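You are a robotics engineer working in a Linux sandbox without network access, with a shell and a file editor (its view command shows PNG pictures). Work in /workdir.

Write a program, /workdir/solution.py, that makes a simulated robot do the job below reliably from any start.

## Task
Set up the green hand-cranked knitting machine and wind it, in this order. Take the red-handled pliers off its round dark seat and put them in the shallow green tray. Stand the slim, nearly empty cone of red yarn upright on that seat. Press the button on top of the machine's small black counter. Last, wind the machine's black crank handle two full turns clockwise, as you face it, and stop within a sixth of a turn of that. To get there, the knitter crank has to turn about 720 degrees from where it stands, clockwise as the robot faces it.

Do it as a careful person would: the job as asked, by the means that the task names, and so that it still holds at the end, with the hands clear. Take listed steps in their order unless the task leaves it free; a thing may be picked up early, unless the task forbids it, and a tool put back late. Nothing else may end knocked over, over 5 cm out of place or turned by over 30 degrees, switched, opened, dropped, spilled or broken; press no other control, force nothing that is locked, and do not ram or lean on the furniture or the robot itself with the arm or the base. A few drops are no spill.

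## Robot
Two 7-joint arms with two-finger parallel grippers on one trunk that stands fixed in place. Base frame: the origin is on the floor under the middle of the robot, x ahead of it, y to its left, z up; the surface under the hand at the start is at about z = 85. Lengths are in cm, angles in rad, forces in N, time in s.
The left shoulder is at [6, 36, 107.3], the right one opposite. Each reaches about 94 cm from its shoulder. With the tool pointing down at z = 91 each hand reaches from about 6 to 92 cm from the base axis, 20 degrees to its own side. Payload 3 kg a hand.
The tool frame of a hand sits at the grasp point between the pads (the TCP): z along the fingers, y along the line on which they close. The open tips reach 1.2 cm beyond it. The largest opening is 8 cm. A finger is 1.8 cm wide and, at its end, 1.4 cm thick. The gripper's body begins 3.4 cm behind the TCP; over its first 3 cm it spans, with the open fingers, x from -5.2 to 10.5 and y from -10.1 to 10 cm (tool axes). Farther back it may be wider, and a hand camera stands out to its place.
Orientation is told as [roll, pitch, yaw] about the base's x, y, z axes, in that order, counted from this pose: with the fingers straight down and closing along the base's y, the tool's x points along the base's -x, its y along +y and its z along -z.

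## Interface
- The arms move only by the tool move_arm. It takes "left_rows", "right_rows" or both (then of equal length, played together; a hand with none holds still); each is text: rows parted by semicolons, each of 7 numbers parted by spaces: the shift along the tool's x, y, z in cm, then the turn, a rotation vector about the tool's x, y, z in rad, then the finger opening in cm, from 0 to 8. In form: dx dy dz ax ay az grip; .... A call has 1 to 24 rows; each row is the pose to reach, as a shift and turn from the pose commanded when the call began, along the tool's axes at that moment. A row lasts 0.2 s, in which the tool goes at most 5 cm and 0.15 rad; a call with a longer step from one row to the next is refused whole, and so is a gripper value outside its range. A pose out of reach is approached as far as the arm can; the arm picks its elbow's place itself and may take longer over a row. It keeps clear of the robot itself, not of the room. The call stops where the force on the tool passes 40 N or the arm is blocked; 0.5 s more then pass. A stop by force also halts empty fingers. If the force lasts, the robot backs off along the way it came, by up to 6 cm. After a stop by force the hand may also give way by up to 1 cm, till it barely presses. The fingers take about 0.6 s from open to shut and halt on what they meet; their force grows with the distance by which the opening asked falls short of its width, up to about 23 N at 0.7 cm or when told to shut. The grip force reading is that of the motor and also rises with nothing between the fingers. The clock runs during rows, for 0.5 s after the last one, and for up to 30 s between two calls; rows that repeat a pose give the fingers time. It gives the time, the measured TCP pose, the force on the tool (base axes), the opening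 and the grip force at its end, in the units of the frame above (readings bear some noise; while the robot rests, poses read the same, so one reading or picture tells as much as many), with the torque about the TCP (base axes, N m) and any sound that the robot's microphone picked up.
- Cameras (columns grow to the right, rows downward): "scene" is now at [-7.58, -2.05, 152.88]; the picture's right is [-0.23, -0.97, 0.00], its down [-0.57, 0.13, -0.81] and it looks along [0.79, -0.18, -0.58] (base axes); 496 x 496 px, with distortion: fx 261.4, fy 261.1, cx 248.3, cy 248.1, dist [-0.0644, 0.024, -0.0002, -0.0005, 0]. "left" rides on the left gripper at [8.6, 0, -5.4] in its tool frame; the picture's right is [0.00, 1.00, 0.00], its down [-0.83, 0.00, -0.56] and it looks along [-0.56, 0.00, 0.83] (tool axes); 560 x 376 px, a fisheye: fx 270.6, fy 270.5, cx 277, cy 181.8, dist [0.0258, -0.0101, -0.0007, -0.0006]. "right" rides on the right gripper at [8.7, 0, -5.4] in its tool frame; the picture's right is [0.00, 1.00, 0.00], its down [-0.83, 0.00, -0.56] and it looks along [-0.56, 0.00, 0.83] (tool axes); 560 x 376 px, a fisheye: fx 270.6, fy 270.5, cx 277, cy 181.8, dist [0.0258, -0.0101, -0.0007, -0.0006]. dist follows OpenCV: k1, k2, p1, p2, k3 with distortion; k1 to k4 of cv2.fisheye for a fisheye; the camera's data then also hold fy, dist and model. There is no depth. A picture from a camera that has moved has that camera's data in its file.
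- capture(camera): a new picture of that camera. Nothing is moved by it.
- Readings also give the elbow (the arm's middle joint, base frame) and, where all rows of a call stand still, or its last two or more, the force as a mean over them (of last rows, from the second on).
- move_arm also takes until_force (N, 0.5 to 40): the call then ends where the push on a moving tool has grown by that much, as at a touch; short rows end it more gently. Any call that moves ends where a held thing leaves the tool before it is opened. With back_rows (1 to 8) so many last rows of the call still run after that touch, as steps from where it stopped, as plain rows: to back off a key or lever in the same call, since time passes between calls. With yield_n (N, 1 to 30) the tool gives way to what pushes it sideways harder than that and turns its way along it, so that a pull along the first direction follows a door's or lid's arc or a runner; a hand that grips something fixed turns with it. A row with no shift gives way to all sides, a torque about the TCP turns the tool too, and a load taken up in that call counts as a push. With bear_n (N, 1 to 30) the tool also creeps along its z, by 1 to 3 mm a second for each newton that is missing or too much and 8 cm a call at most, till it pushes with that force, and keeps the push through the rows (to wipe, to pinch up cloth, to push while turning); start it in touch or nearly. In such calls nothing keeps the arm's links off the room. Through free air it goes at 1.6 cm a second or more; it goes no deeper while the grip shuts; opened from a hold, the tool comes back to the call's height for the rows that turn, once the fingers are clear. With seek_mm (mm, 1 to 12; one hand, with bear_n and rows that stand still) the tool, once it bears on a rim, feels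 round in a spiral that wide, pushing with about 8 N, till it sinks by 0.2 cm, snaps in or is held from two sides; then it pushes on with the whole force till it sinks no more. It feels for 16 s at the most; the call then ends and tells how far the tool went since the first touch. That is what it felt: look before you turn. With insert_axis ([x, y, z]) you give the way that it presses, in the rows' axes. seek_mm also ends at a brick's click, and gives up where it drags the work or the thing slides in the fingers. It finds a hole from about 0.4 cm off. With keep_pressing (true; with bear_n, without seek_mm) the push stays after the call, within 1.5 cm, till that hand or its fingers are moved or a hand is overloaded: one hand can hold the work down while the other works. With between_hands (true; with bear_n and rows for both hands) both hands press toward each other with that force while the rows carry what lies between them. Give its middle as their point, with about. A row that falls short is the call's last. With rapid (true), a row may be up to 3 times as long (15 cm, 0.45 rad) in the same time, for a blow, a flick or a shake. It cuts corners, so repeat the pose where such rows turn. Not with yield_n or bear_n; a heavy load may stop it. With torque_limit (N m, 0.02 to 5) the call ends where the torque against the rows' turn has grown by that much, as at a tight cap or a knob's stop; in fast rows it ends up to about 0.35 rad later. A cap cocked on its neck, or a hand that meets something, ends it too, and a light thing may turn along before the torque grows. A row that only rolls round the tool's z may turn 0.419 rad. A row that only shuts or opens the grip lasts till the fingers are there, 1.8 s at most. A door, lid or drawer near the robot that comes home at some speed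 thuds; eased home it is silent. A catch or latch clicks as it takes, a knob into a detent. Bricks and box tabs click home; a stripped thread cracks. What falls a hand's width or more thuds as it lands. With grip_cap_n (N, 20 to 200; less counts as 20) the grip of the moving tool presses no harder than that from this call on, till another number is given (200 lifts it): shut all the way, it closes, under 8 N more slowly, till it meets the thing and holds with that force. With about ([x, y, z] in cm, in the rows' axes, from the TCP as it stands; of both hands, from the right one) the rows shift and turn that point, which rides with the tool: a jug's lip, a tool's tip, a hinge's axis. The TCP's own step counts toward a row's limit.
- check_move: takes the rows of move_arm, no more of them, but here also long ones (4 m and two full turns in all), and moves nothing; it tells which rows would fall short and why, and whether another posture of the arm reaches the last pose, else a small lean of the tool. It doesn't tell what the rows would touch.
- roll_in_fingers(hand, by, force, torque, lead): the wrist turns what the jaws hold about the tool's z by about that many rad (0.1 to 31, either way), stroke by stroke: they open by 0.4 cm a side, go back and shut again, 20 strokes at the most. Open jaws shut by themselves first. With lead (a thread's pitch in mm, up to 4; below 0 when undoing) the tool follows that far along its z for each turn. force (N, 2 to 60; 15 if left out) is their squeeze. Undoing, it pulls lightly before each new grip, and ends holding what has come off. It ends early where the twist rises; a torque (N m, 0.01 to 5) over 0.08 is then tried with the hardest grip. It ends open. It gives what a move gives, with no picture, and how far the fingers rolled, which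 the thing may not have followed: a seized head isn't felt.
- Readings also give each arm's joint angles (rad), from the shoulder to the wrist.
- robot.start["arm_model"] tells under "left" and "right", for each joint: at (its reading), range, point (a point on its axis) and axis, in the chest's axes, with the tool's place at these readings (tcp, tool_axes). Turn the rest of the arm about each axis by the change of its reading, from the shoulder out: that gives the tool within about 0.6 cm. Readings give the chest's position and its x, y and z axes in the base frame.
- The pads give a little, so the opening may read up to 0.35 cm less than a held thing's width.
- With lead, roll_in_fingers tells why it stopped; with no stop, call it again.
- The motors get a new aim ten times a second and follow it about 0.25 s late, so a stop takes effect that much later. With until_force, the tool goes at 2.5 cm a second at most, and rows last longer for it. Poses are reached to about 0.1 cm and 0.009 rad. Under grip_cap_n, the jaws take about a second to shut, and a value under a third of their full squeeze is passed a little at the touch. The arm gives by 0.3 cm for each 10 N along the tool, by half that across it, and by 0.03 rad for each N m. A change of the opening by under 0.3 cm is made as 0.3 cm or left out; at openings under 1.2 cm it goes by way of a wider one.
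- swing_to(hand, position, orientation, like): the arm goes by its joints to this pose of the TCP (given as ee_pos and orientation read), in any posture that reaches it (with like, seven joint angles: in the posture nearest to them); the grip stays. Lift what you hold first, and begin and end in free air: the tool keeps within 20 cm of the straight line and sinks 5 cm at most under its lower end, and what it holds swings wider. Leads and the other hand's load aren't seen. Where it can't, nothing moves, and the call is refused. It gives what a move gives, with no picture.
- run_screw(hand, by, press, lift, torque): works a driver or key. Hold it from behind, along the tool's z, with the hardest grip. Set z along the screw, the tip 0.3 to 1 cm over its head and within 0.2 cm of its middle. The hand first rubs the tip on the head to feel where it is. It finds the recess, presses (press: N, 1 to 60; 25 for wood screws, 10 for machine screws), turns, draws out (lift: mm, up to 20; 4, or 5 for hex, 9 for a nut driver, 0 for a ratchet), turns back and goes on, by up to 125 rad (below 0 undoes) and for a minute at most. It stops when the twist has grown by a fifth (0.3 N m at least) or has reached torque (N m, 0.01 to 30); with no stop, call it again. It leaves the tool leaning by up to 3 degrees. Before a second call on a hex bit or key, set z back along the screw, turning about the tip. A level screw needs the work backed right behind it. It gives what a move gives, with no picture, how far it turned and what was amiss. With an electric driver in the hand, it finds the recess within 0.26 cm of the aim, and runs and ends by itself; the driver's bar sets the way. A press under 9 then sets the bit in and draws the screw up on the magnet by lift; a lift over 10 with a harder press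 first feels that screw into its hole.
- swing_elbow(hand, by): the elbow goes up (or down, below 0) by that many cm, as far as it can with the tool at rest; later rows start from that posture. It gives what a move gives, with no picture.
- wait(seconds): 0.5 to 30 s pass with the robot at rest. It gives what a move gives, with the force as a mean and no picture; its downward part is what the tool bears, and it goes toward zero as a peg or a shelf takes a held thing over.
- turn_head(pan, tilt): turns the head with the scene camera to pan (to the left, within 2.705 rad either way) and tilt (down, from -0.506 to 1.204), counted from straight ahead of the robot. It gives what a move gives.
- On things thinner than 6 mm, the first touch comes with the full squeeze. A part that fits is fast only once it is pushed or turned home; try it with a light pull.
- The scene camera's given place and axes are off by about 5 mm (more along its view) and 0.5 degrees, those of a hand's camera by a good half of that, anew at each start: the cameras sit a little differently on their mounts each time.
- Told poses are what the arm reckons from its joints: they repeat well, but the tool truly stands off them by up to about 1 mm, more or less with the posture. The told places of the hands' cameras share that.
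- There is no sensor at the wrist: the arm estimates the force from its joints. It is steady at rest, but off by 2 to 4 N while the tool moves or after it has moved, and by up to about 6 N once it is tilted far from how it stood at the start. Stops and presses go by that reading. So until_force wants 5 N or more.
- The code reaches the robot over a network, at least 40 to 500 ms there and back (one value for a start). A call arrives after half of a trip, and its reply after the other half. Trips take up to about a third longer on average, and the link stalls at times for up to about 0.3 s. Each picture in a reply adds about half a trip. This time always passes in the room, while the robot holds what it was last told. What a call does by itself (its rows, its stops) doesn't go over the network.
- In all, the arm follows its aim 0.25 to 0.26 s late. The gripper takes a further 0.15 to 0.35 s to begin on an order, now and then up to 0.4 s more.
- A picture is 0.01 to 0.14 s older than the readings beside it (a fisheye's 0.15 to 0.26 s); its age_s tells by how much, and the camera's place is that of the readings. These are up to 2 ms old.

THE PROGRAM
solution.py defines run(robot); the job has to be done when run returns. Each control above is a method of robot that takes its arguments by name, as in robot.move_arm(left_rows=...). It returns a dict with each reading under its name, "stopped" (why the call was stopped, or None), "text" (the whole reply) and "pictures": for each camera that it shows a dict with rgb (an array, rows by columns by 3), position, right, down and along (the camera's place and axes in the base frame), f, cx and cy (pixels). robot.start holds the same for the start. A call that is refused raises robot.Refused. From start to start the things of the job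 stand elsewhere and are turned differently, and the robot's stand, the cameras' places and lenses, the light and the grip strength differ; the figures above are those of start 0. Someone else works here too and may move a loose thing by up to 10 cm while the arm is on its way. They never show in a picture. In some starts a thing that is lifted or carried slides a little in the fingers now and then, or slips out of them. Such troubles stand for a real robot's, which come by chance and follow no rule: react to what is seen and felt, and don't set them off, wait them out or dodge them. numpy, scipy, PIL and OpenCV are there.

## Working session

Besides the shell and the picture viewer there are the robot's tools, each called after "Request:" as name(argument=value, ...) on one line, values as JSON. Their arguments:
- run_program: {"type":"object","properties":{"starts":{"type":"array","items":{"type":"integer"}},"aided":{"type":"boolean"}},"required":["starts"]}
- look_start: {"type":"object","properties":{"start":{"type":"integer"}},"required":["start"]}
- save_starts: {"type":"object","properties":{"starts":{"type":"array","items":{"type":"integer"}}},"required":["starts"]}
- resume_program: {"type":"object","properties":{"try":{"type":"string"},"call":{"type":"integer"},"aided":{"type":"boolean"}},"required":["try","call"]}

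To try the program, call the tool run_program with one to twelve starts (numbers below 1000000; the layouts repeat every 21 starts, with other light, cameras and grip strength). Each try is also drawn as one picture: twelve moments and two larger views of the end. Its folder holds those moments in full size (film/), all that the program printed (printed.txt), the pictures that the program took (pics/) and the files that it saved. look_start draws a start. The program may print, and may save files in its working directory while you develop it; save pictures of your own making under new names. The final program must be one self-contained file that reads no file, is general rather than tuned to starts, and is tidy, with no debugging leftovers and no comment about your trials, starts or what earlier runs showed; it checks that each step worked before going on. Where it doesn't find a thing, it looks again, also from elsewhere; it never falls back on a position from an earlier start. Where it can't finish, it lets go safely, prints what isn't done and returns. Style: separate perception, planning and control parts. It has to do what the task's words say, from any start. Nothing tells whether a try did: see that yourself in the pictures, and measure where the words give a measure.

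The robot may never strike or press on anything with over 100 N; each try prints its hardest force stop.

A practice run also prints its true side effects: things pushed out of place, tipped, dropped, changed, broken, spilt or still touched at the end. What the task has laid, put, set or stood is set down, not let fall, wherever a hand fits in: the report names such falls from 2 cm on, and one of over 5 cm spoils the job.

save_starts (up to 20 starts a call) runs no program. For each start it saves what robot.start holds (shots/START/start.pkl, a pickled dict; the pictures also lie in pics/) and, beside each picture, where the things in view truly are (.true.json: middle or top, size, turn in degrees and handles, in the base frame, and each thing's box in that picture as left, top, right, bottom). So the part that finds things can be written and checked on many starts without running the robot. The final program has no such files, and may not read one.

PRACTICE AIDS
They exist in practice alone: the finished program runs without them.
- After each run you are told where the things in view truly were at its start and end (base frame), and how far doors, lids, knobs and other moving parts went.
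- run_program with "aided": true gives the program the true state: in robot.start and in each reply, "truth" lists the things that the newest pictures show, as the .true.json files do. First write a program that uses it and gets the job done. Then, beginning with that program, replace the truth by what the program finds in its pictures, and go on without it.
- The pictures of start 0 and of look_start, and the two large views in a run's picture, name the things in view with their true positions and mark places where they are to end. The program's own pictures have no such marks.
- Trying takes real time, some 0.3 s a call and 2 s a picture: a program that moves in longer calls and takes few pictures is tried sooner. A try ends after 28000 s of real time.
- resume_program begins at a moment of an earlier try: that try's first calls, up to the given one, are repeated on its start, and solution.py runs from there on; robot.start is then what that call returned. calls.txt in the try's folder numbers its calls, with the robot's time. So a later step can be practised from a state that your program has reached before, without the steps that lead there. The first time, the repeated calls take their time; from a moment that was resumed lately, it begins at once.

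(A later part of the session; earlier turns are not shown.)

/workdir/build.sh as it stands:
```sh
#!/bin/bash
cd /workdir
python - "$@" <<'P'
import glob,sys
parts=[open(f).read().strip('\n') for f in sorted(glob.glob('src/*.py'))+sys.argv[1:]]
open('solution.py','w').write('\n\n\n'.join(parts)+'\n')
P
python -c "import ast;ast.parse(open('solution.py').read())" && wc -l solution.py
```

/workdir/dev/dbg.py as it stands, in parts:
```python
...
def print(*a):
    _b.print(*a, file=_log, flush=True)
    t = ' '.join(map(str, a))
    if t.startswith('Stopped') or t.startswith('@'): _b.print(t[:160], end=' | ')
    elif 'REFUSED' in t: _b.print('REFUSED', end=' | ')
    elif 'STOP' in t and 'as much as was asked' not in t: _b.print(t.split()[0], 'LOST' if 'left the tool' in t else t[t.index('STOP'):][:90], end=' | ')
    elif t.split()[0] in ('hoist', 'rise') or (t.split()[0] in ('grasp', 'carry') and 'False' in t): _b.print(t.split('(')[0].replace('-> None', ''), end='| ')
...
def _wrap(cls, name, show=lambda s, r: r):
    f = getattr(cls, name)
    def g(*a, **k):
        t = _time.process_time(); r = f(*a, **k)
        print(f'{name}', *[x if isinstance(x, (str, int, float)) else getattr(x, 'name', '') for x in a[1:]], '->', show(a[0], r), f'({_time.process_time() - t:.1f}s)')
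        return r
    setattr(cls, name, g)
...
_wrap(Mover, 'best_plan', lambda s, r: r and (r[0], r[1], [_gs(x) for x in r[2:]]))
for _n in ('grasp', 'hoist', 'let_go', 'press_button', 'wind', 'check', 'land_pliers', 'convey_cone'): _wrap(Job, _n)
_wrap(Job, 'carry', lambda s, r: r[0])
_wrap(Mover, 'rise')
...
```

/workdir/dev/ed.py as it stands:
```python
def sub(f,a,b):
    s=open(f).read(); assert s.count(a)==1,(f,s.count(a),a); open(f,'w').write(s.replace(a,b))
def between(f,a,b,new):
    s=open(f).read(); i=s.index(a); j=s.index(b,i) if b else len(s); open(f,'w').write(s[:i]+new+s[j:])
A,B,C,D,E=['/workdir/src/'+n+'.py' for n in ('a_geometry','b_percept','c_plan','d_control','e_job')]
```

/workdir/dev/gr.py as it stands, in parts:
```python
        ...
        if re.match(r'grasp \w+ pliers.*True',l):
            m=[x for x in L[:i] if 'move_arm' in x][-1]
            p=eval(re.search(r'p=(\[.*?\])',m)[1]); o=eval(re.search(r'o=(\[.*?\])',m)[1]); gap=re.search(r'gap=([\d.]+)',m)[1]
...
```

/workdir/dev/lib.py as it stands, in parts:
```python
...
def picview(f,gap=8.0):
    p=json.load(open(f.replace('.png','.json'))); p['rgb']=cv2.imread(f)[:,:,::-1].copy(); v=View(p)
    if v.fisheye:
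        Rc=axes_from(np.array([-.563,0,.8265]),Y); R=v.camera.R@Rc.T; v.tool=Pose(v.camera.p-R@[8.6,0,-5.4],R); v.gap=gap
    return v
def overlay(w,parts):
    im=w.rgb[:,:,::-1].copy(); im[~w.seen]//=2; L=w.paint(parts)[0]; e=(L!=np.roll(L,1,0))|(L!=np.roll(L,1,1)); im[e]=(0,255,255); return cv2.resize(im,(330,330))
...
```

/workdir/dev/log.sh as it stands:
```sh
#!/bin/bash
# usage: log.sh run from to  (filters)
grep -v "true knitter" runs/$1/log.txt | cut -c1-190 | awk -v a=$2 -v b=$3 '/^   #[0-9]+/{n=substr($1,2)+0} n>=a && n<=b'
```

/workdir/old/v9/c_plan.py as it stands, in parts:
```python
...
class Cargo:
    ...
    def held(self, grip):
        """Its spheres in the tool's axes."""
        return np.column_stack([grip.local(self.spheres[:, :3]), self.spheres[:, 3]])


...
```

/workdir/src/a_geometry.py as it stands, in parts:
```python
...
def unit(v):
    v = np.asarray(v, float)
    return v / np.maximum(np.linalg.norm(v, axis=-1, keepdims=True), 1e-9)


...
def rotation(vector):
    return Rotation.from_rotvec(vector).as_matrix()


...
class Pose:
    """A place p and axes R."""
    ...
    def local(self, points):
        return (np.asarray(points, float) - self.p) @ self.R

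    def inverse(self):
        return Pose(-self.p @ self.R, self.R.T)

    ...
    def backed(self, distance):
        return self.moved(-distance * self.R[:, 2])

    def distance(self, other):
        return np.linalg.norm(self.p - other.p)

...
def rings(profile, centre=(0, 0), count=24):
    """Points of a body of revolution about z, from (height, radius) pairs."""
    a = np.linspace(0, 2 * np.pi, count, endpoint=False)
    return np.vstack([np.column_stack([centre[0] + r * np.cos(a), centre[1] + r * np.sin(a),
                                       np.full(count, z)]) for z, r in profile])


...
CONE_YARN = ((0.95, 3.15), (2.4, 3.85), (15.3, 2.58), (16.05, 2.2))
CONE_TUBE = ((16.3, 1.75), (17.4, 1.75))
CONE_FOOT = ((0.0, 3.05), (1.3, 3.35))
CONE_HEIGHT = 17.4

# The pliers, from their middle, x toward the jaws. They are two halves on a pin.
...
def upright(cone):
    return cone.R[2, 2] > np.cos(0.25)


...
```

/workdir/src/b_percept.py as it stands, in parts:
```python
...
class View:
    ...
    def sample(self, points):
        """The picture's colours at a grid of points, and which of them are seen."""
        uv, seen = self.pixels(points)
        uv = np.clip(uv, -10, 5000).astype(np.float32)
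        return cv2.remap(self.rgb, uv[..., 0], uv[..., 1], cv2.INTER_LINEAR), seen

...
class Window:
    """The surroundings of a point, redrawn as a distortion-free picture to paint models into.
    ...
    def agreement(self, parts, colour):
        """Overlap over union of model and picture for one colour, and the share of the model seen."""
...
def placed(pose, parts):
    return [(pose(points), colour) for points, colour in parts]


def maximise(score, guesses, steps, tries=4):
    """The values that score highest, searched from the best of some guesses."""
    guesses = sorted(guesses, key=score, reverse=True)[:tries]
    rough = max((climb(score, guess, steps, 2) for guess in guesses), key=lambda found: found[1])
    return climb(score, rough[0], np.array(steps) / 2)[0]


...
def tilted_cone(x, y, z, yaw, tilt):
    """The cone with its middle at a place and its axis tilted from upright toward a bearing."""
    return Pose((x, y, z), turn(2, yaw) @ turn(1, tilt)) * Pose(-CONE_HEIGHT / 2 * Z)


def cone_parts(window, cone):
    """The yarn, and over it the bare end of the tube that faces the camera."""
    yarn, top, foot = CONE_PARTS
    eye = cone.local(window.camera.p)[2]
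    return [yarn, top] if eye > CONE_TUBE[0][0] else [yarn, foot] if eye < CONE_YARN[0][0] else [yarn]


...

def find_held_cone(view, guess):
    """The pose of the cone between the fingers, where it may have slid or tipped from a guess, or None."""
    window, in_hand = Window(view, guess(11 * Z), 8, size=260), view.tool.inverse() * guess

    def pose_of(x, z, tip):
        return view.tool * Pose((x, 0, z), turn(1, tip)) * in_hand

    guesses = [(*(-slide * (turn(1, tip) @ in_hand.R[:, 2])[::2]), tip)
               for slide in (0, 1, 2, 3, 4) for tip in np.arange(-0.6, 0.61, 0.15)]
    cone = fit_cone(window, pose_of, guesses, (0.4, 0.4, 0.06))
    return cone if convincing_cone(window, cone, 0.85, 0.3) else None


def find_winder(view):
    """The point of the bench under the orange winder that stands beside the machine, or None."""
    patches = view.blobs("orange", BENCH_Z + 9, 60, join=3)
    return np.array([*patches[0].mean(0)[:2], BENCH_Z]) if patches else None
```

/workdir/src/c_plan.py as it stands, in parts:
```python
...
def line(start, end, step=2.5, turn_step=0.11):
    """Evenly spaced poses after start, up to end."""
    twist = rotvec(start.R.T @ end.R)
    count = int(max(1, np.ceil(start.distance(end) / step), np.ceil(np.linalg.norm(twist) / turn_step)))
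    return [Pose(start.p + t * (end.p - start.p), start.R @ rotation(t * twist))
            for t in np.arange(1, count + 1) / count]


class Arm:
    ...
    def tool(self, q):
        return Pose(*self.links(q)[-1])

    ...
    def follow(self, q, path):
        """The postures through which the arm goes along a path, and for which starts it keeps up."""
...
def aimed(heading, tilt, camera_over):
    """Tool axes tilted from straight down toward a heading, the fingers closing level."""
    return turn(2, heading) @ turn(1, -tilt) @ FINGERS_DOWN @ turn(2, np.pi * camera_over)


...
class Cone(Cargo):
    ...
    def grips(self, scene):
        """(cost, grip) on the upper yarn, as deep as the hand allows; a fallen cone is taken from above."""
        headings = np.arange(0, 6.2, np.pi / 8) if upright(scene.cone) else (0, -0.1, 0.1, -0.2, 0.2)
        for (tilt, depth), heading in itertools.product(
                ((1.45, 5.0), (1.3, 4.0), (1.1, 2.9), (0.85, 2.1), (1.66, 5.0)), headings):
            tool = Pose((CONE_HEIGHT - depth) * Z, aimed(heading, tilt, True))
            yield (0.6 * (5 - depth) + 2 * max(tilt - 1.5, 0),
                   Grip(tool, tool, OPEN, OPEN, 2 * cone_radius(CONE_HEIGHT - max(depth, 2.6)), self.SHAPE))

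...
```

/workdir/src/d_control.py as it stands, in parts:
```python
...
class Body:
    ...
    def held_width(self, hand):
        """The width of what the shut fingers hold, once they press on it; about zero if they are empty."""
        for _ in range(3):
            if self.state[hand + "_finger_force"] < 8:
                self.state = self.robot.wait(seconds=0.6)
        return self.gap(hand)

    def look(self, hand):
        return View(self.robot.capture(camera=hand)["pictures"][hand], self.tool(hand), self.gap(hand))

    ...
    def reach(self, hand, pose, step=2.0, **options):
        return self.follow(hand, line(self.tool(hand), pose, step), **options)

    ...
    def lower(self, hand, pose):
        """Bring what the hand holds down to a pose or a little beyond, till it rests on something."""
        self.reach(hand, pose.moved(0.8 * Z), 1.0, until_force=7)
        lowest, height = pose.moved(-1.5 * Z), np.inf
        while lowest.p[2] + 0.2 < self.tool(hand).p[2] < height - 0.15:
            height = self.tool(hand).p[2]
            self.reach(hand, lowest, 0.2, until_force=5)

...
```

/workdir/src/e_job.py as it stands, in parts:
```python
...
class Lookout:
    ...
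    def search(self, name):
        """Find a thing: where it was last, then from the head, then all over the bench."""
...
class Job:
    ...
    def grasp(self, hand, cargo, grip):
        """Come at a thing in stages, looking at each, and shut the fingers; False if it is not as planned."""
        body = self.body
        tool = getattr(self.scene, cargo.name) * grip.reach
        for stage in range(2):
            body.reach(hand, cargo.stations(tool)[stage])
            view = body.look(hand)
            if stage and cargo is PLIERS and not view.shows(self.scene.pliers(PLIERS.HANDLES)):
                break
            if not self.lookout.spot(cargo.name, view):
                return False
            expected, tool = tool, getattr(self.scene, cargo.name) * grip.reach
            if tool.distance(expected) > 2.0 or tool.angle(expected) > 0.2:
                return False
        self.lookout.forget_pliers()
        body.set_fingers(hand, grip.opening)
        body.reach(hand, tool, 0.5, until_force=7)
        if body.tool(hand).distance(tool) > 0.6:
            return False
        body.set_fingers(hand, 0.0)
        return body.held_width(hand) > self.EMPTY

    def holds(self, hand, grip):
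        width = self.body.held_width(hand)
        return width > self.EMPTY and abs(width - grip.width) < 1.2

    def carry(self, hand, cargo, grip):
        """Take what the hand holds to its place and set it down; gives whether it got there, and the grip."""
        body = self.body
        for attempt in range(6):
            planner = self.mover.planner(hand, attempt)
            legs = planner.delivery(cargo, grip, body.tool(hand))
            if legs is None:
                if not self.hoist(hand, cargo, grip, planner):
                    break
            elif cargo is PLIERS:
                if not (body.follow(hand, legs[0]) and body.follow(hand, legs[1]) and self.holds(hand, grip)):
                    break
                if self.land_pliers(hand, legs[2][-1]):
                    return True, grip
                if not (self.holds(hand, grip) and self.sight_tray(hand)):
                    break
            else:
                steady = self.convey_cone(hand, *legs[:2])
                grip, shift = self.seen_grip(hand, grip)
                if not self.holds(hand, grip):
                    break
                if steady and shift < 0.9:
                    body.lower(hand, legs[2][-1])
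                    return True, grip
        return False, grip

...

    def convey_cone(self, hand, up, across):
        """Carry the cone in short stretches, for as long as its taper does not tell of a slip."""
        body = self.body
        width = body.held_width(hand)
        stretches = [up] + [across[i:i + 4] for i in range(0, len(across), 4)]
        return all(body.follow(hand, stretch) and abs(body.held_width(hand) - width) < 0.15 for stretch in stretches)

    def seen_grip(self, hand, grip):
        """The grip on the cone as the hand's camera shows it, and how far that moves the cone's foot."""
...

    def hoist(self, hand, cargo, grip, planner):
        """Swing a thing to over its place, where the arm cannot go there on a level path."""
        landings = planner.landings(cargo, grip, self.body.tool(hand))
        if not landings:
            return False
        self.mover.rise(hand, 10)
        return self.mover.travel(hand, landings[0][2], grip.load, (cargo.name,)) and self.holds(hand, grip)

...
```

```bash
cd /workdir && dev/log.sh 011_start39 98 150 | sed 's/ q=\[.*\] d=/ d=/; s/move_arm/mv/; s/array([^)]*), //' | cut -c1-175
```

```text
   #98 mv l n=5 t=145.4 p=[60.05, 6.52, 99.68] o=[-0.007, 1.447, 1.565] F=[0.1, 0.3, -0.9] gap=7.99/0.1
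   #99 capture left
spot cone True mid [60.24  0.07 93.7 ] tilt 0 to 0 
   #100 mv l n=14 t=148.9 p=[60.29, 0.0, 97.29] o=[0.002, 1.447, 1.574] F=[0.3, -0.2, -1.2] gap=7.99/0.1
   #101 mv l n=2 t=151.1 p=[60.29, 0.01, 97.3] o=[0.002, 1.445, 1.574] F=[0.0, 0.2, -1.7] gap=5.62/38.7
grasp left cone  -> True (0.1s)
   #102 mv l n=3 t=153.3 p=[60.31, 0.06, 101.54] o=[0.005, 1.445, 1.579] F=[0.2, -0.6, -3.1] gap=5.03/39.3
convey_cone left   -> False (0.0s)
   #103 capture left
      true nearly empty cone [60.2, 0.1, 94.7] 168.0 2
held cone None assumed mid [60.31  0.08 97.84] tilt 0 to -83
   #104 mv l n=1 t=154.4 p=[60.3, 0.06, 101.54] o=[0.005, 1.444, 1.579] F=[0.3, -0.6, -3.1] gap=5.03/38.2
   #105 mv l n=4 t=155.8 p=[68.2, 0.01, 101.46] o=[0.058, 1.445, 1.709] F=[-2.2, -0.3, -2.5] gap=5.03/38.2
   #106 mv l n=4 t=157.8 p=[75.91, -0.11, 101.87] o=[0.389, 1.435, 2.107] F=[-10.9, 2.1, 5.8] gap=4.92/38.0
   #107 mv l n=4 t=159.1 p=[80.97, 0.17, 101.48] o=[-0.478, 1.447, 1.3] F=[-0.9, 0.5, -1.2] gap=0.0/30.3 STOP stopped in row 3 (left hand): the held thing left the tool; the c
convey_cone left   -> False (0.0s)
carry left cone  -> False (0.3s)
   #108 mv l n=9 t=161.5 p=[78.86, 9.88, 112.41] o=[-0.47, 1.446, 1.309] F=[0.5, 0.3, -1.4] gap=0.0/30.1
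   #109 mv l n=2 t=163.1 p=[78.91, 9.85, 112.47] o=[-0.482, 1.446, 1.295] F=[-0.3, -0.2, -1.0] gap=7.96/0.0
let_go left cone  -> None (0.0s)
   #110 capture left
      true nearly empty cone [73.9, 0.5, 89.8] 90.0 89
spot cone True mid [74.27 -0.36 88.05] tilt 83 to 1 
best_plan  1 -> ('left', ['grip [ 0.   0.  12.4] op 8.0 w 5.7']) (0.5s)
   #111 swing_to l n=1 t=165.8 p=[82.85, 21.67, 114.23] o=[-1.143, 0.393, 0.44] F=[-0.7, -0.5, -0.8] gap=7.96/0.0 d=0.07
   #112 swing_to l n=1 t=167.8 p=[78.79, 14.28, 103.0] o=[-0.632, -0.307, -0.389] F=[0.2, -0.8, -0.8] gap=7.96/0.0 d=0.04
   #113 swing_to l n=1 t=169.8 p=[76.39, 8.18, 97.98] o=[0.024, -0.262, -1.778] F=[1.8, 0.9, -0.4] gap=7.96/0.0 d=0.01
   #114 swing_to l n=1 t=171.8 p=[75.73, -0.32, 98.76] o=[-0.005, 0.222, -3.126] F=[0.4, 0.3, -0.3] gap=7.96/0.0 d=0.02
   #115 mv l n=1 t=172.6 p=[75.73, -0.41, 98.75] o=[0.005, 0.222, -3.122] F=[0.7, 0.1, -0.6] gap=7.96/0.2
   #116 capture left
      true nearly empty cone [67.9, 4.1, 89.1] -96.0 87
spot cone True mid [66.83  4.54 89.39] tilt 102 to -23 
grasp left cone  -> False (0.1s)
   #117 mv l n=6 t=174.7 p=[73.59, -0.4, 109.06] o=[0.007, 0.22, -3.122] F=[0.3, 0.1, -1.4] gap=7.96/0.1
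let_go left cone  -> None (0.0s)
   #118 capture left
spot cone True mid [66.84  4.21 87.27] tilt 93 to -19 
best_plan  2 -> None (0.0s)
best_plan  2 -> ('left', ['grip [ 0.   0.  12.4] op 8.0 w 5.7']) (0.4s)
   #119 swing_to l n=1 t=176.5 p=[69.26, 1.24, 97.27] o=[-0.197, 0.04, 2.784] F=[0.4, -0.7, 0.5] gap=7.96/0.1 d=0.03
   #120 mv l n=1 t=177.3 p=[69.28, 1.22, 97.31] o=[-0.206, 0.038, 2.782] F=[0.7, -0.5, 1.0] gap=7.96/0.1
   #121 capture left
spot cone True mid [67.42  4.13 88.76] tilt 87 to -18 
   #122 mv l n=2 t=178.5 p=[69.67, 2.04, 95.35] o=[-0.197, 0.138, 2.806] F=[0.4, -0.1, 2.1] gap=7.96/0.2
   #123 capture left
spot cone True mid [67.37  4.21 88.58] tilt 88 to -19 
   #124 mv l n=14 t=182.3 p=[70.83, 3.04, 88.89] o=[-0.202, 0.124, 2.796] F=[-0.9, 0.8, 2.2] gap=7.96/0.1 STOP stopped in row 14 (left hand): the force on the tool passed its 
   #125 mv l n=2 t=184.2 p=[70.84, 3.05, 88.9] o=[-0.202, 0.124, 2.796] F=[-0.8, 0.4, 1.0] gap=5.74/38.3
grasp left cone  -> True (0.2s)
   #126 mv l n=3 t=186.4 p=[70.83, 3.07, 93.17] o=[-0.201, 0.126, 2.794] F=[0.4, 0.1, -0.2] gap=5.74/38.3
   #127 mv l n=4 t=187.8 p=[73.71, 2.39, 96.43] o=[-0.211, 0.414, 2.858] F=[-1.3, 0.3, 1.1] gap=5.74/38.9
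   #128 mv l n=4 t=189.2 p=[76.72, 1.89, 99.01] o=[-0.213, 0.707, 2.908] F=[-0.7, 0.3, 0.5] gap=5.74/39.5
   #129 mv l n=4 t=190.6 p=[79.64, 1.41, 100.86] o=[-0.229, 1.004, 2.962] F=[-2.3, 0.1, 1.5] gap=5.74/38.8
   #130 mv l n=4 t=192.2 p=[82.45, 0.67, 101.79] o=[-0.255, 1.286, 3.004] F=[-1.8, 2.8, 1.4] gap=5.74/38.6
   #131 mv l n=4 t=193.6 p=[85.41, 0.15, 101.66] o=[-2.634, 1.545, 0.682] F=[-2.5, 1.3, 2.2] gap=5.74/38.7
   #132 mv l n=1 t=194.5 p=[86.12, 0.07, 101.49] o=[3.131, 1.484, 0.183] F=[-0.2, 2.1, 2.1] gap=5.74/38.4
convey_cone left   -> True (0.0s)
   #133 capture left
      true nearly empty cone [87.8, 0.5, 98.5] -19.0 15
held cone mid [86.38  0.12 97.81] tilt 3 to -170 assumed mid [86.11  0.06 97.79] tilt 0 to 32
   #134 mv l n=2 t=195.7 p=[86.12, 0.04, 100.37] o=[3.133, 1.482, 0.185] F=[0.3, 2.5, 2.9] gap=5.74/38.7
   #135 mv l n=12 t=197.9 p=[86.12, 0.06, 99.38] o=[3.131, 1.482, 0.185] F=[-2.1, 2.2, 3.2] gap=5.74/39.4 STOP stopped in row 8 (left hand): the force on the tool changed by a
   #136 mv l n=7 t=199.2 p=[86.13, 0.03, 99.38] o=[-3.134, 1.48, 0.194] F=[-1.1, 2.5, 3.2] gap=5.74/39.0 STOP stopped in row 3 (left hand): the force on the tool changed by as
carry left cone  -> True (0.2s)
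   #137 mv l n=2 t=200.5 p=[86.13, 0.03, 99.38] o=[-3.136, 1.48, 0.192] F=[-1.5, 2.5, 2.9] gap=7.99/0.0
   #138 mv l n=9 t=202.9 p=[76.4, -1.82, 108.36] o=[-3.122, 1.482, 0.204] F=[-2.1, 2.9, 2.0] gap=7.99/0.0
let_go left cone  -> None (0.0s)
   #139 capture left
      true nearly empty cone [90.1, 1.1, 95.8] -17.0 0
spot cone True mid [90.01  1.17 95.8 ] tilt 0 to 0 
   #140 swing_to l n=1 t=204.5 p=[75.04, -2.02, 108.7] o=[-0.012, 1.422, -2.946] F=[-0.7, 1.3, 2.7] gap=7.99/0.2 d=0.03
   #141 capture left
spot cone True mid [89.85  1.11 95.8 ] tilt 0 to 0 
search cone -> None (0.2s)
best_plan  3 -> ('left', ['grip [ 0.   0.  12.4] op 8.0 w 5.7']) (0.6s)
   #142 swing_to l n=1 t=206.9 p=[79.92, 1.09, 110.58] o=[0.025, 1.45, -3.117] F=[-0.9, 1.6, 2.6] gap=7.99/0.1 d=0.04
   #143 mv l n=1 t=207.7 p=[79.95, 1.11, 110.55] o=[-0.049, 1.45, 3.095] F=[-1.6, 1.5, 1.3] gap=7.99/0.0
   #144 capture left
spot cone True mid [90.02  1.   95.8 ] tilt 0 to 0 
   #145 mv l n=5 t=209.5 p=[83.52, 0.97, 101.69] o=[0.035, 1.45, -3.11] F=[-1.7, 1.6, 3.0] gap=7.99/0.0
   #146 capture left
spot cone True mid [89.97  0.94 95.8 ] tilt 0 to 0 
   #147 mv l n=14 t=213.1 p=[89.94, 0.95, 99.55] o=[-0.035, 1.447, 3.107] F=[-2.9, 2.0, 2.9] gap=7.99/0.0
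   #148 mv l n=2 t=215.0 p=[89.95, 0.99, 99.56] o=[0.002, 1.447, -3.14] F=[-1.3, 1.7, 2.2] gap=5.51/39.0
grasp left cone  -> True (0.1s)
   #149 mv l n=2 t=216.1 p=[89.97, 0.97, 101.46] o=[0.005, 1.447, -3.137] F=[-0.8, 1.8, 0.9] gap=5.51/39.0
   #150 mv l n=3 t=217.5 p=[86.17, 0.08, 101.51] o=[-0.011, 1.452, -2.897] F=[-0.5, 1.9, 3.4] gap=5.51/39.4
convey_cone left   -> True (0.0s)
```

```bash
cd /workdir && cat > dev/pics.py <<'P'
import re,glob,os
def pic(run,call):
    """picture file of a capture call"""
    caps=[(int(m[1]),m[2]) for l in open(f'/workdir/runs/{run}/log.txt') if (m:=re.match(r'\s+#(\d+) capture (\w+)',l))]
    fs=[f for f in sorted(glob.glob(f'/workdir/runs/{run}/pics/*.png')) if not os.path.basename(f).startswith('000_')]
    assert len(fs)==len(caps),(len(fs),len(caps))
    return fs[[c for c,_ in caps].index(call)]
P
cat > /tmp/t.py <<'P'
exec(open('/workdir/dev/lib.py').read()); exec(open('/workdir/dev/pics.py').read())
ims=[cv2.imread(pic('011_start39',c)) for c in (103,133,110,116)]
cv2.imwrite('/tmp/a.png',np.vstack([np.hstack(ims[:2]),np.hstack(ims[2:])]))
P
python /tmp/t.py; grep -h "held cone" -B1 runs/011*/log.txt | grep -v "^--" | cut -c1-150
```

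```text
      true nearly empty cone [90.9, 10.2, 97.9] -27.0 1
held cone None assumed mid [91.05 10.06 97.8 ] tilt 0 to -144
      true nearly empty cone [95.8, 24.7, 97.7] 99.0 1
held cone None assumed mid [95.53 24.83 97.79] tilt 0 to 76
      true nearly empty cone [81.0, 0.2, 97.7] 55.0 1
held cone None assumed mid [81.05  0.39 97.8 ] tilt 0 to -41
      true nearly empty cone [86.0, -4.6, 97.8] 117.0 1
held cone mid [86.24 -5.21 98.01] tilt 3 to 113 assumed mid [86.18 -5.07 97.77] tilt 0 to 23
      true nearly empty cone [60.2, 0.1, 94.7] 168.0 2
held cone None assumed mid [60.31  0.08 97.84] tilt 0 to -83
      true nearly empty cone [87.8, 0.5, 98.5] -19.0 15
held cone mid [86.38  0.12 97.81] tilt 3 to -170 assumed mid [86.11  0.06 97.79] tilt 0 to 32
      true nearly empty cone [86.3, 0.1, 97.7] -2.0 0
held cone mid [85.5  -0.09 96.86] tilt 8 to 14 assumed mid [86.18  0.09 97.81] tilt 0 to -132
      true nearly empty cone [86.8, 0.4, 98.8] 13.0 9
held cone mid [86.25  0.07 98.02] tilt 1 to -146 assumed mid [86.19  0.03 97.74] tilt 0 to -77
      true nearly empty cone [85.6, -0.2, 103.8] -6.0 1
held cone None assumed mid [ 85.59  -0.32 103.86] tilt 0 to 131
```

View /tmp/a.png

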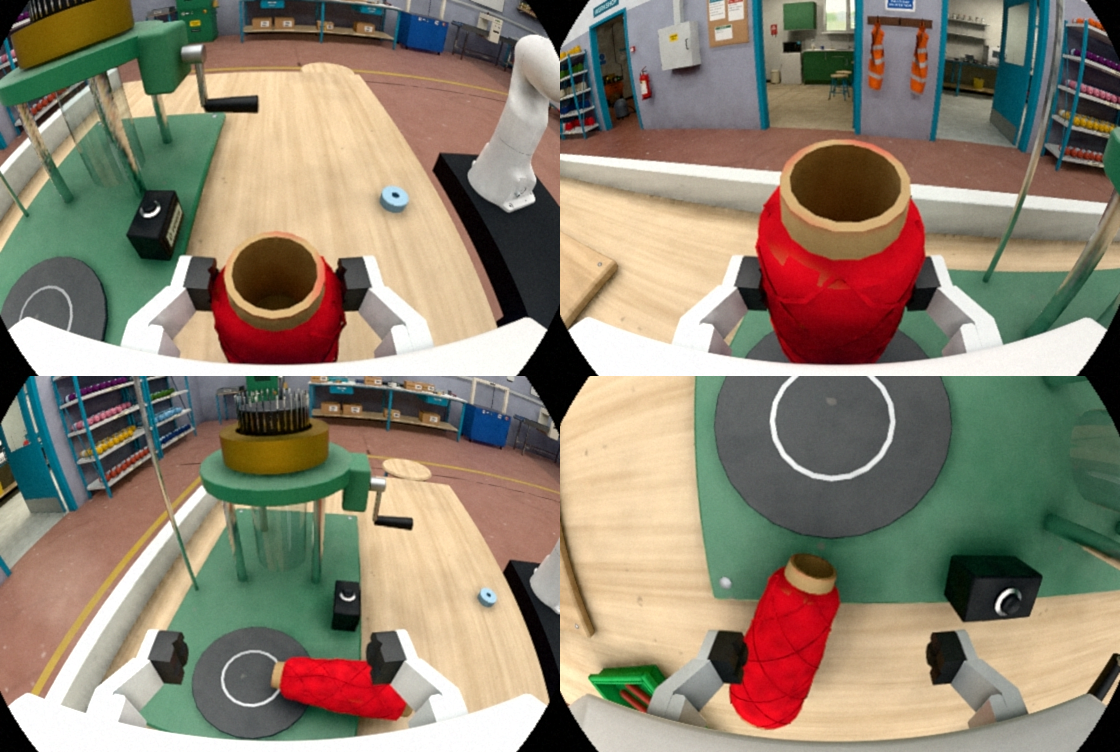

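```bash
cd /workdir && cat > dev/held.py <<'P'
exec(open('/workdir/dev/lib.py').read()); exec(open('/workdir/dev/pics.py').read())
def held_cases(pats):
    out=[]
    for f in sorted(sum([glob.glob(f'/workdir/runs/{p}*/log.txt') for p in pats],[])):
        L=open(f).read().split('\n'); run=f.split('/')[-2]; true=None
        for i,l in enumerate(L):
            if m:=re.match(r'\s+#(\d+) capture',l): call=int(m[1])
            if m:=re.search(r'gap=([\d.]+)',l): gap=float(m[1])
            if m:=re.match(r'\s+true nearly empty cone (\[.*\]) (\S+) (\S+)',l): true=(np.array(eval(m[1])),float(m[3]))
            if m:=re.search(r'held cone.*assumed mid \[(.*?)\] tilt (\d+) to (\S+)',l):
                mid=np.array(m[1].split(),float); v=picview(pic(run,call),gap)
                out.append((run,call,v,tilted_cone(*mid,np.radians(float(m[3])),np.radians(float(m[2]))),true))
    return out
if __name__=='__main__':
    ims=[]
    for run,call,v,g,(mid,tilt) in held_cases(['011']):
        c=tilted_cone(*mid,0,0); w=Window(v,g(13*Z),6,size=330)
        print(run,call,v.gap,(mid-g(8.7*Z)).round(1),tilt,np.round(w.agreement(placed(c,cone_parts(w,c)),'yarn'),2))
        ims.append(overlay(w,placed(c,cone_parts(w,c))))
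    cv2.imwrite('/tmp/a.png',np.vstack([np.hstack(ims[i:i+3]) for i in (0,3,6)]))
P
python dev/held.py
```

```text
011_start22 69 5.67 [-0.1  0.1  0.1] 1.0 [0.82 0.44]
011_start24 71 5.54 [ 0.3 -0.1 -0.1] 1.0 [0.72 0.56]
011_start35 59 5.68 [-0.  -0.2 -0.1] 1.0 [0.78 0.55]
011_start37 69 5.67 [-0.2  0.5  0. ] 1.0 [0.72 0.36]
011_start39 103 5.03 [-0.1  0.  -3.1] 2.0 [0.84 0.35]
011_start39 133 5.74 [1.7 0.4 0.7] 15.0 [0.52 0.79]
011_start39 151 5.51 [ 0.1  0.  -0.1] 0.0 [0.89 0.52]
011_start39 155 5.51 [0.6 0.4 1.1] 9.0 [0.56 0.65]
011_start41 67 5.63 [ 0.   0.1 -0.1] 1.0 [0.74 0.47]
```

View /tmp/a.png

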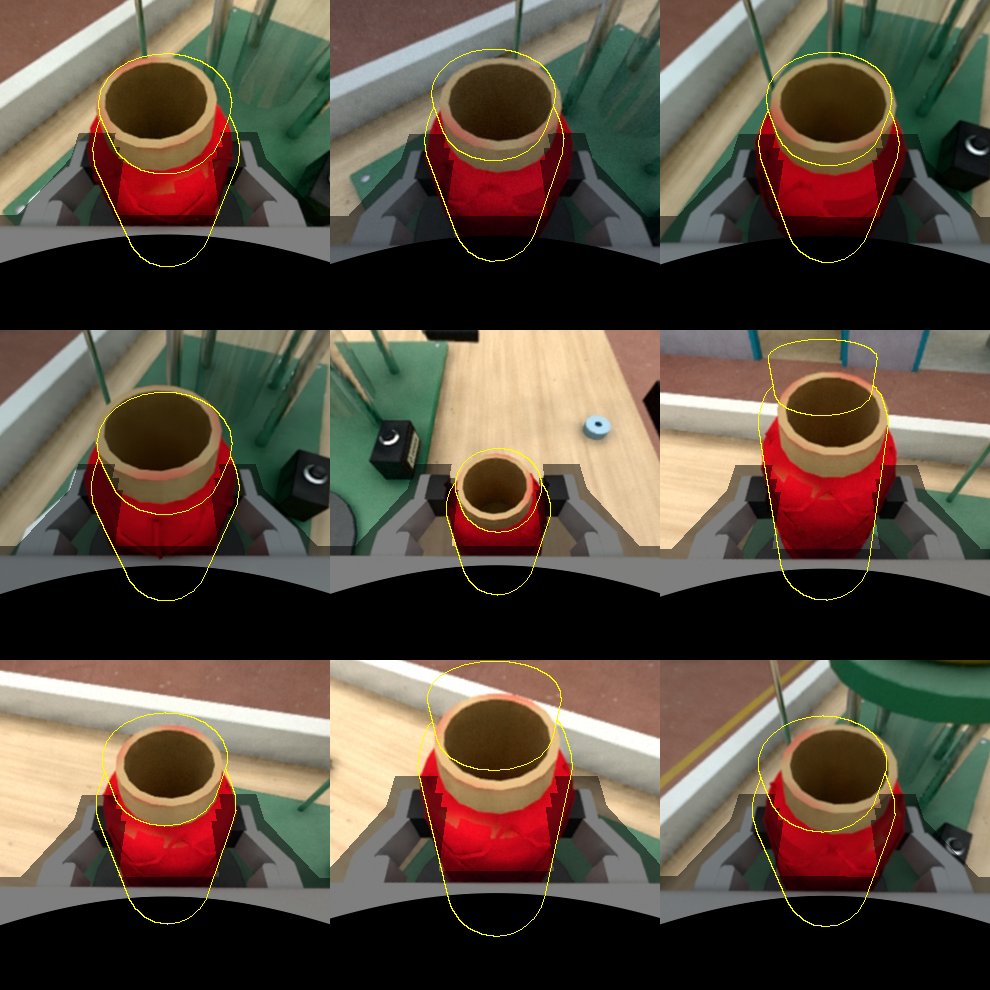

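```bash
cd /workdir && dev/log.sh 011_start39 149 166 | sed 's/ q=\[.*\] d=/ d=/; s/move_arm/mv/; s/array([^)]*), //' | cut -c1-150; grep -h -A1 -E "^convey_cone|^grasp \w+ cone" runs/011_start{22,24,35,37,41}/log.txt | grep -v "^--" | grep -v capture | cut -c1-120 | head -0; for r in runs/00[3-9]*/; do grep -E "gap=5\.[0-9]+/3|gap=4\.[0-9]+/3" $r/log.txt 2>/dev/null | awk -v r=$r 'BEGIN{s=""} {for(i=1;i<=NF;i++) if($i ~ /^gap=/){split(substr($i,5),a,"/"); if(a[1]!=l){s=s" "a[1]; l=a[1]}}} END{print substr(r,6) s}'; done 2>/dev/null | cut -c1-120
```

```text
   #149 mv l n=2 t=216.1 p=[89.97, 0.97, 101.46] o=[0.005, 1.447, -3.137] F=[-0.8, 1.8, 0.9] gap=5.51/39.0
   #150 mv l n=3 t=217.5 p=[86.17, 0.08, 101.51] o=[-0.011, 1.452, -2.897] F=[-0.5, 1.9, 3.4] gap=5.51/39.4
convey_cone left   -> True (0.0s)
   #151 capture left
      true nearly empty cone [86.3, 0.1, 97.7] -2.0 0
held cone mid [85.5  -0.09 96.86] tilt 8 to 14 assumed mid [86.18  0.09 97.81] tilt 0 to -132
   #152 mv l n=1 t=218.6 p=[86.19, 0.01, 102.83] o=[-0.002, 1.45, -2.888] F=[-2.2, 2.9, 0.5] gap=5.51/38.6
   #153 mv l n=4 t=220.0 p=[86.08, -0.0, 102.57] o=[2.246, 1.567, -0.434] F=[-1.0, 3.3, 1.9] gap=5.51/39.2
   #154 mv l n=1 t=220.9 p=[86.19, 0.02, 102.44] o=[-3.082, 1.541, 0.578] F=[-1.0, 2.8, 3.4] gap=5.51/39.5
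convey_cone left   -> True (0.0s)
   #155 capture left
      true nearly empty cone [86.8, 0.4, 98.8] 13.0 9
held cone mid [86.25  0.07 98.02] tilt 1 to -146 assumed mid [86.19  0.03 97.74] tilt 0 to -77
   #156 mv l n=2 t=222.1 p=[86.17, 0.01, 101.41] o=[-3.094, 1.541, 0.564] F=[-0.4, 2.6, 3.7] gap=5.51/38.7
   #157 mv l n=13 t=225.1 p=[86.12, 0.0, 99.85] o=[-3.119, 1.543, 0.539] F=[-1.1, 2.5, 2.9] gap=5.51/39.3 STOP stopped in row 12 (left hand): the forc
   #158 mv l n=5 t=226.4 p=[86.13, 0.0, 99.85] o=[-3.1, 1.543, 0.558] F=[-0.7, 3.3, 2.6] gap=5.51/39.3 STOP stopped in row 4 (left hand): the force on
carry left cone  -> True (0.3s)
   #159 mv l n=2 t=227.8 p=[86.12, 0.0, 99.85] o=[-3.109, 1.541, 0.546] F=[-0.4, 2.6, 2.1] gap=7.99/0.0
   #160 mv l n=9 t=230.2 p=[77.39, -4.84, 109.51] o=[-3.072, 1.543, 0.581] F=[-0.8, 3.0, 2.8] gap=7.99/0.0
let_go left cone  -> None (0.0s)
   #161 capture left
      true nearly empty cone [87.8, 1.0, 95.8] 13.0 0
spot cone True mid [87.76  0.93 95.8 ] tilt 0 to 0 
best_plan  0 -> ('left', ['Pose']) (0.2s)
   #162 swing_to l n=1 t=232.1 p=[81.59, 5.26, 115.58] o=[1.098, 0.815, -1.206] F=[-0.4, 0.9, 2.6] gap=7.99/0.2 d=0.03
   #163 swing_to l n=1 t=233.6 p=[84.02, 12.5, 122.24] o=[0.923, 0.079, -0.978] F=[-0.8, -0.4, 1.6] gap=7.99/0.1 d=0.04
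   #164 swing_to l n=1 t=235.8 p=[80.49, -0.59, 110.1] o=[0.464, -0.155, -1.136] F=[0.8, -1.3, 1.3] gap=7.99/0.0 d=0.03
   #165 swing_to l n=1 t=237.3 p=[74.05, -13.4, 102.42] o=[0.005, -0.45, -1.133] F=[1.2, -0.2, 0.6] gap=7.99/0.1 d=0.06
   #166 mv l n=1 t=238.9 p=[74.08, -13.61, 102.57] o=[-0.003, -0.447, -1.12] F=[-0.3, 0.5, -0.2] gap=7.99/0.0
003_start0/
004_start11/
005_start3/
006_start17/
007_start17/
008_start1/
008_start16/
008_start18/
008_start19/
008_start20/
008_start3/
008_start4/
008_start7/
009_start16/ 4.81
009_start18/
009_start19/ 4.93 4.91 5.65
009_start21/
009_start23/ 4.82 5.6
009_start26/ 4.88 4.9 4.84 5.61 5.33
009_start27/
009_start29/
009_start3/
009_start30/ 4.81 4.8 5.56
009_start31/
009_start32/
```

```bash
cd /workdir && cat > /tmp/e.py <<'P'
exec(open('/workdir/dev/ed.py').read())
sub(A,"CONE_TUBE = ((16.3, 1.75), (17.4, 1.75))","CONE_TUBE = ((16.3, 1.65), (17.4, 1.6))")
sub(A,"CONE_HEIGHT = 17.4\n","CONE_HEIGHT, CONE_BORE = 17.4, 1.33\n")
between(B,"def find_held_cone(view, guess):","def find_winder",'''def find_held_cone(view, guess):
    """The pose of the cone between the fingers, where it may have slid or tipped from a guess, or None.

    It is told from the outline of the tube's dark bore within its light rim.
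    """
    across = view.tool.R[:, 1]
    top = guess * Pose(CONE_HEIGHT * Z)
    aside = np.cross(across, top.R[:, 2])

    def top_of(x, y, z, tip):
        return Pose(top.p + x * aside + y * across + z * top.R[:, 2], rotation(tip * across) @ top.R)

    def contrast(values, offsets=(0.04, 0.08, 0.13)):
        circles = rings([(0, CONE_BORE + side * offset) for side in (-1, 1) for offset in offsets], count=40)
        bore, rim = view.sample(top_of(*values)(circles).reshape(2, -1, 3))[0].sum(-1) + 10.0
        return np.clip(np.log(rim / bore), -0.3, 1.0).mean()

    lever = top.distance(view.tool)
    guesses = [(x, y, z, np.arctan2(x, lever + z)) for x in np.arange(-2.6, 2.7, 0.25)
               for y in (-0.3, 0, 0.3) for z in np.arange(1 - lever, 7 - lever, 0.25)]
    guesses = sorted(guesses, key=lambda values: contrast(values, (0.2,)))[-12:]
    values = maximise(contrast, guesses, (0.15, 0.15, 0.15, 0.06), 12)
    return top_of(*values) * Pose(-CONE_HEIGHT * Z) if contrast(values) > 0.3 else None


''')
P
python /tmp/e.py; cat > /tmp/t.py <<'P'
__name__='x'
exec(open('/workdir/dev/held.py').read())
cases=held_cases(['011'])
for b in (1.25,1.33,1.4):
  CONE_BORE=b; print('bore',b); ims=[]
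  for run,call,v,g,(mid,tilt) in cases:
    t0=time.time(); c=find_held_cone(v,g)
    if c is None: print(run,call,None); continue
    loc=v.tool.R.T; ax=c.R[:,2]; fw=unit(v.tool.R[:,2]*(1,1,0))
    print(run[4:],call,'mid err',(loc@(c(8.7*Z)-mid)).round(1),'tilt %.1f'%np.degrees(np.arcsin(ax@fw)),'true',tilt,'axis off tcp %.2f'%((c.local(v.tool.p))@(c.R.T@fw)),f'{time.time()-t0:.1f}s')
    w=Window(v,c(17*Z),2.6,size=330); ims.append(overlay(w,[(c(rings([(17.4,b)],count=40)),'a')]))
  if b==1.33: cv2.imwrite('/tmp/a.png',cv2.resize(np.vstack([np.hstack(ims[i:i+3]) for i in (0,3,6)]),None,fx=.7,fy=.7))
P
python /tmp/t.py
```

```text
bore 1.25
start22 69 mid err [ 0.3 -0.2 -0.3] tilt -0.5 true 1.0 axis off tcp 0.36 0.4s
start24 71 mid err [ 0.4  0.2 -0.9] tilt -0.5 true 1.0 axis off tcp 0.43 0.4s
start35 59 mid err [ 0.5  0.1 -0.9] tilt 0.0 true 1.0 axis off tcp 0.65 0.4s
start37 69 mid err [ 0.5 -0.1 -0.4] tilt 0.5 true 1.0 axis off tcp 0.84 0.4s
start39 103 mid err [ 0.2 -0.1 -0.3] tilt 0.1 true 2.0 axis off tcp 0.24 0.4s
start39 133 mid err [-0.2  0.3 -0. ] tilt -16.4 true 15.0 axis off tcp -4.24 0.4s
start39 151 mid err [-0.1  0.1 -0.3] tilt 0.1 true 0.0 axis off tcp 0.15 0.4s
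start39 155 mid err [-0.1  0.1 -0.1] tilt -9.5 true 9.0 axis off tcp -2.07 0.4s
start41 67 mid err [ 0.1  0.4 -0.4] tilt -0.4 true 1.0 axis off tcp 0.35 0.4s
bore 1.33
start22 69 mid err [ 0.  -0.2  0.2] tilt -1.2 true 1.0 axis off tcp -0.13 0.5s
start24 71 mid err [ 0.2  0.2 -0.4] tilt -1.3 true 1.0 axis off tcp -0.10 0.4s
start35 59 mid err [ 0.3  0.1 -0.7] tilt 0.4 true 1.0 axis off tcp 0.49 0.4s
start37 69 mid err [ 0.3 -0.1 -0. ] tilt 0.5 true 1.0 axis off tcp 0.55 0.4s
start39 103 mid err [-0.2 -0.1 -0. ] tilt 0.4 true 2.0 axis off tcp 0.09 0.4s
start39 133 mid err [-0.4  0.3 -0.2] tilt -13.7 true 15.0 axis off tcp -3.63 0.4s
start39 151 mid err [-0.3  0.1 -0. ] tilt 0.2 true 0.0 axis off tcp -0.08 0.4s
start39 155 mid err [-0.4  0.1  0.2] tilt -9.4 true 9.0 axis off tcp -2.33 0.4s
start41 67 mid err [-0.1  0.5 -0.2] tilt 0.2 true 1.0 axis off tcp 0.32 0.4s
bore 1.4
start22 69 mid err [-0.2 -0.2  0.4] tilt -1.3 true 1.0 axis off tcp -0.37 0.4s
start24 71 mid err [ 0.   0.2 -0.5] tilt 0.0 true 1.0 axis off tcp 0.15 0.4s
start35 59 mid err [ 0.1  0.1 -0.2] tilt -0.9 true 1.0 axis off tcp -0.11 0.4s
start37 69 mid err [ 0.1 -0.2  0.1] tilt 1.0 true 1.0 axis off tcp 0.55 0.4s
start39 103 mid err [-0.6 -0.1  0.4] tilt -0.3 true 2.0 axis off tcp -0.35 0.4s
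start39 133 mid err [-0.6  0.3  0.5] tilt -15.8 true 15.0 axis off tcp -4.67 0.4s
start39 151 mid err [-0.5  0.1  0.2] tilt 0.3 true 0.0 axis off tcp -0.30 0.4s
start39 155 mid err [-0.5  0.1  0.2] tilt -8.3 true 9.0 axis off tcp -2.23 0.4s
start41 67 mid err [-0.3  0.5  0. ] tilt 0.3 true 1.0 axis off tcp 0.12 0.4s
```

View /tmp/a.png

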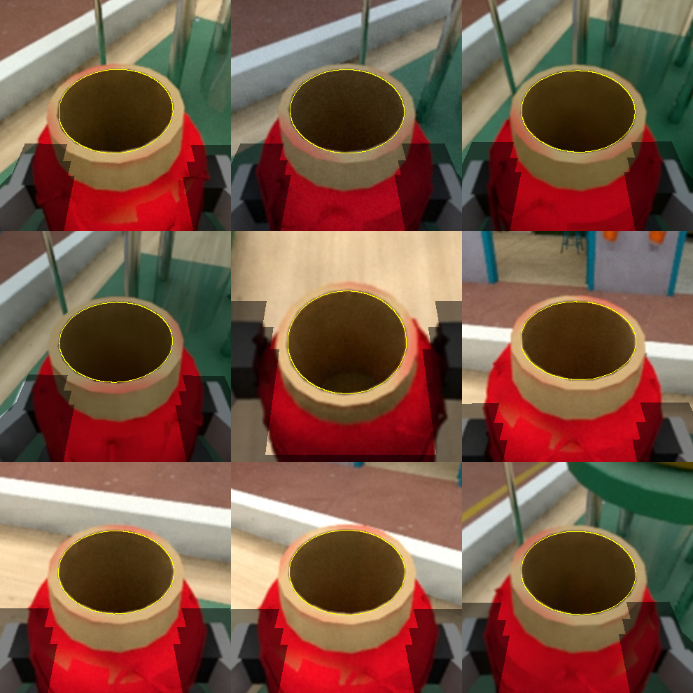

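```bash
cd /workdir && cat > /tmp/e.py <<'P'
exec(open('/workdir/dev/ed.py').read())
sub(A,"CONE_HEIGHT, CONE_BORE = 17.4, 1.33\n","CONE_HEIGHT, CONE_BORE = 17.4, 1.35\nCONE_TAPER = 0.19  # by which it narrows for each cm upward\n")
sub(E,'''                steady = self.convey_cone(hand, *legs[:2])
                grip, shift = self.seen_grip(hand, grip)
                if not self.holds(hand, grip):
                    break
                if steady and shift < 0.9:
                    body.lower(hand, legs[2][-1])
                    return True, grip
''','''                across, grip = self.convey_cone(hand, grip, *legs[:2])
                if not self.holds(hand, grip):
                    break
                if across:
                    body.lower(hand, legs[2][-1])
                    return True, grip
''')
between(E,"    def convey_cone(","    def hoist(",'''    def convey_cone(self, hand, grip, up, across):
        """Carry the cone in short stretches, for as long as it stays put between the fingers.

        Gives whether it went all the way, and the grip as it is now.
        """
        body = self.body
        width = body.held_width(hand)
        for stretch in [up] + [across[i:i + 4] for i in range(0, len(across), 4)]:
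            went = body.follow(hand, stretch)
            if body.held_width(hand) < self.EMPTY:
                return False, grip
            view = body.look(hand)
            assumed = view.tool * grip.hold.inverse()
            cone = find_held_cone(view, assumed) or assumed.backed((width - view.gap) / CONE_TAPER)
            if not went or cone.distance(assumed) > 1.2:
                return False, replace(grip, hold=cone.inverse() * view.tool)
        return True, grip

''')
sub(E,"        body.reach(hand, tool, 0.5, until_force=7)\n","""        near = tool.backed(1.0)
        body.follow(hand, line(body.tool(hand), near, 0.5) + line(near, tool, 0.2), until_force=7)
""")
sub(C,'''        headings = np.arange(0, 6.2, np.pi / 8) if upright(scene.cone) else (0, -0.1, 0.1, -0.2, 0.2)
''','''        headings, short = (np.arange(0, 6.2, np.pi / 8), 0.0) if upright(scene.cone) else ((0, -0.1, 0.1, -0.2, 0.2), 0.4)
''')
sub(C,"aimed(heading, tilt, True))\n            yield (0.6","aimed(heading, tilt, True)).backed(short)\n            yield (0.6")
s=open('/workdir/dev/dbg.py').read().replace("'land_pliers', 'convey_cone'): _wrap(Job, _n)","'land_pliers'): _wrap(Job, _n)\n_wrap(Job, 'convey_cone', lambda s, r: r[0])").replace("_wrap(Job, 'carry', lambda s, r: r[0])","_wrap(Job, 'carry', lambda s, r: r[0])")
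open('/workdir/dev/dbg.py','w').write(s)
P
python /tmp/e.py; ./build.sh dev/dbg.py dev/drop_cone.py
```

```text
2004 solution.py
```

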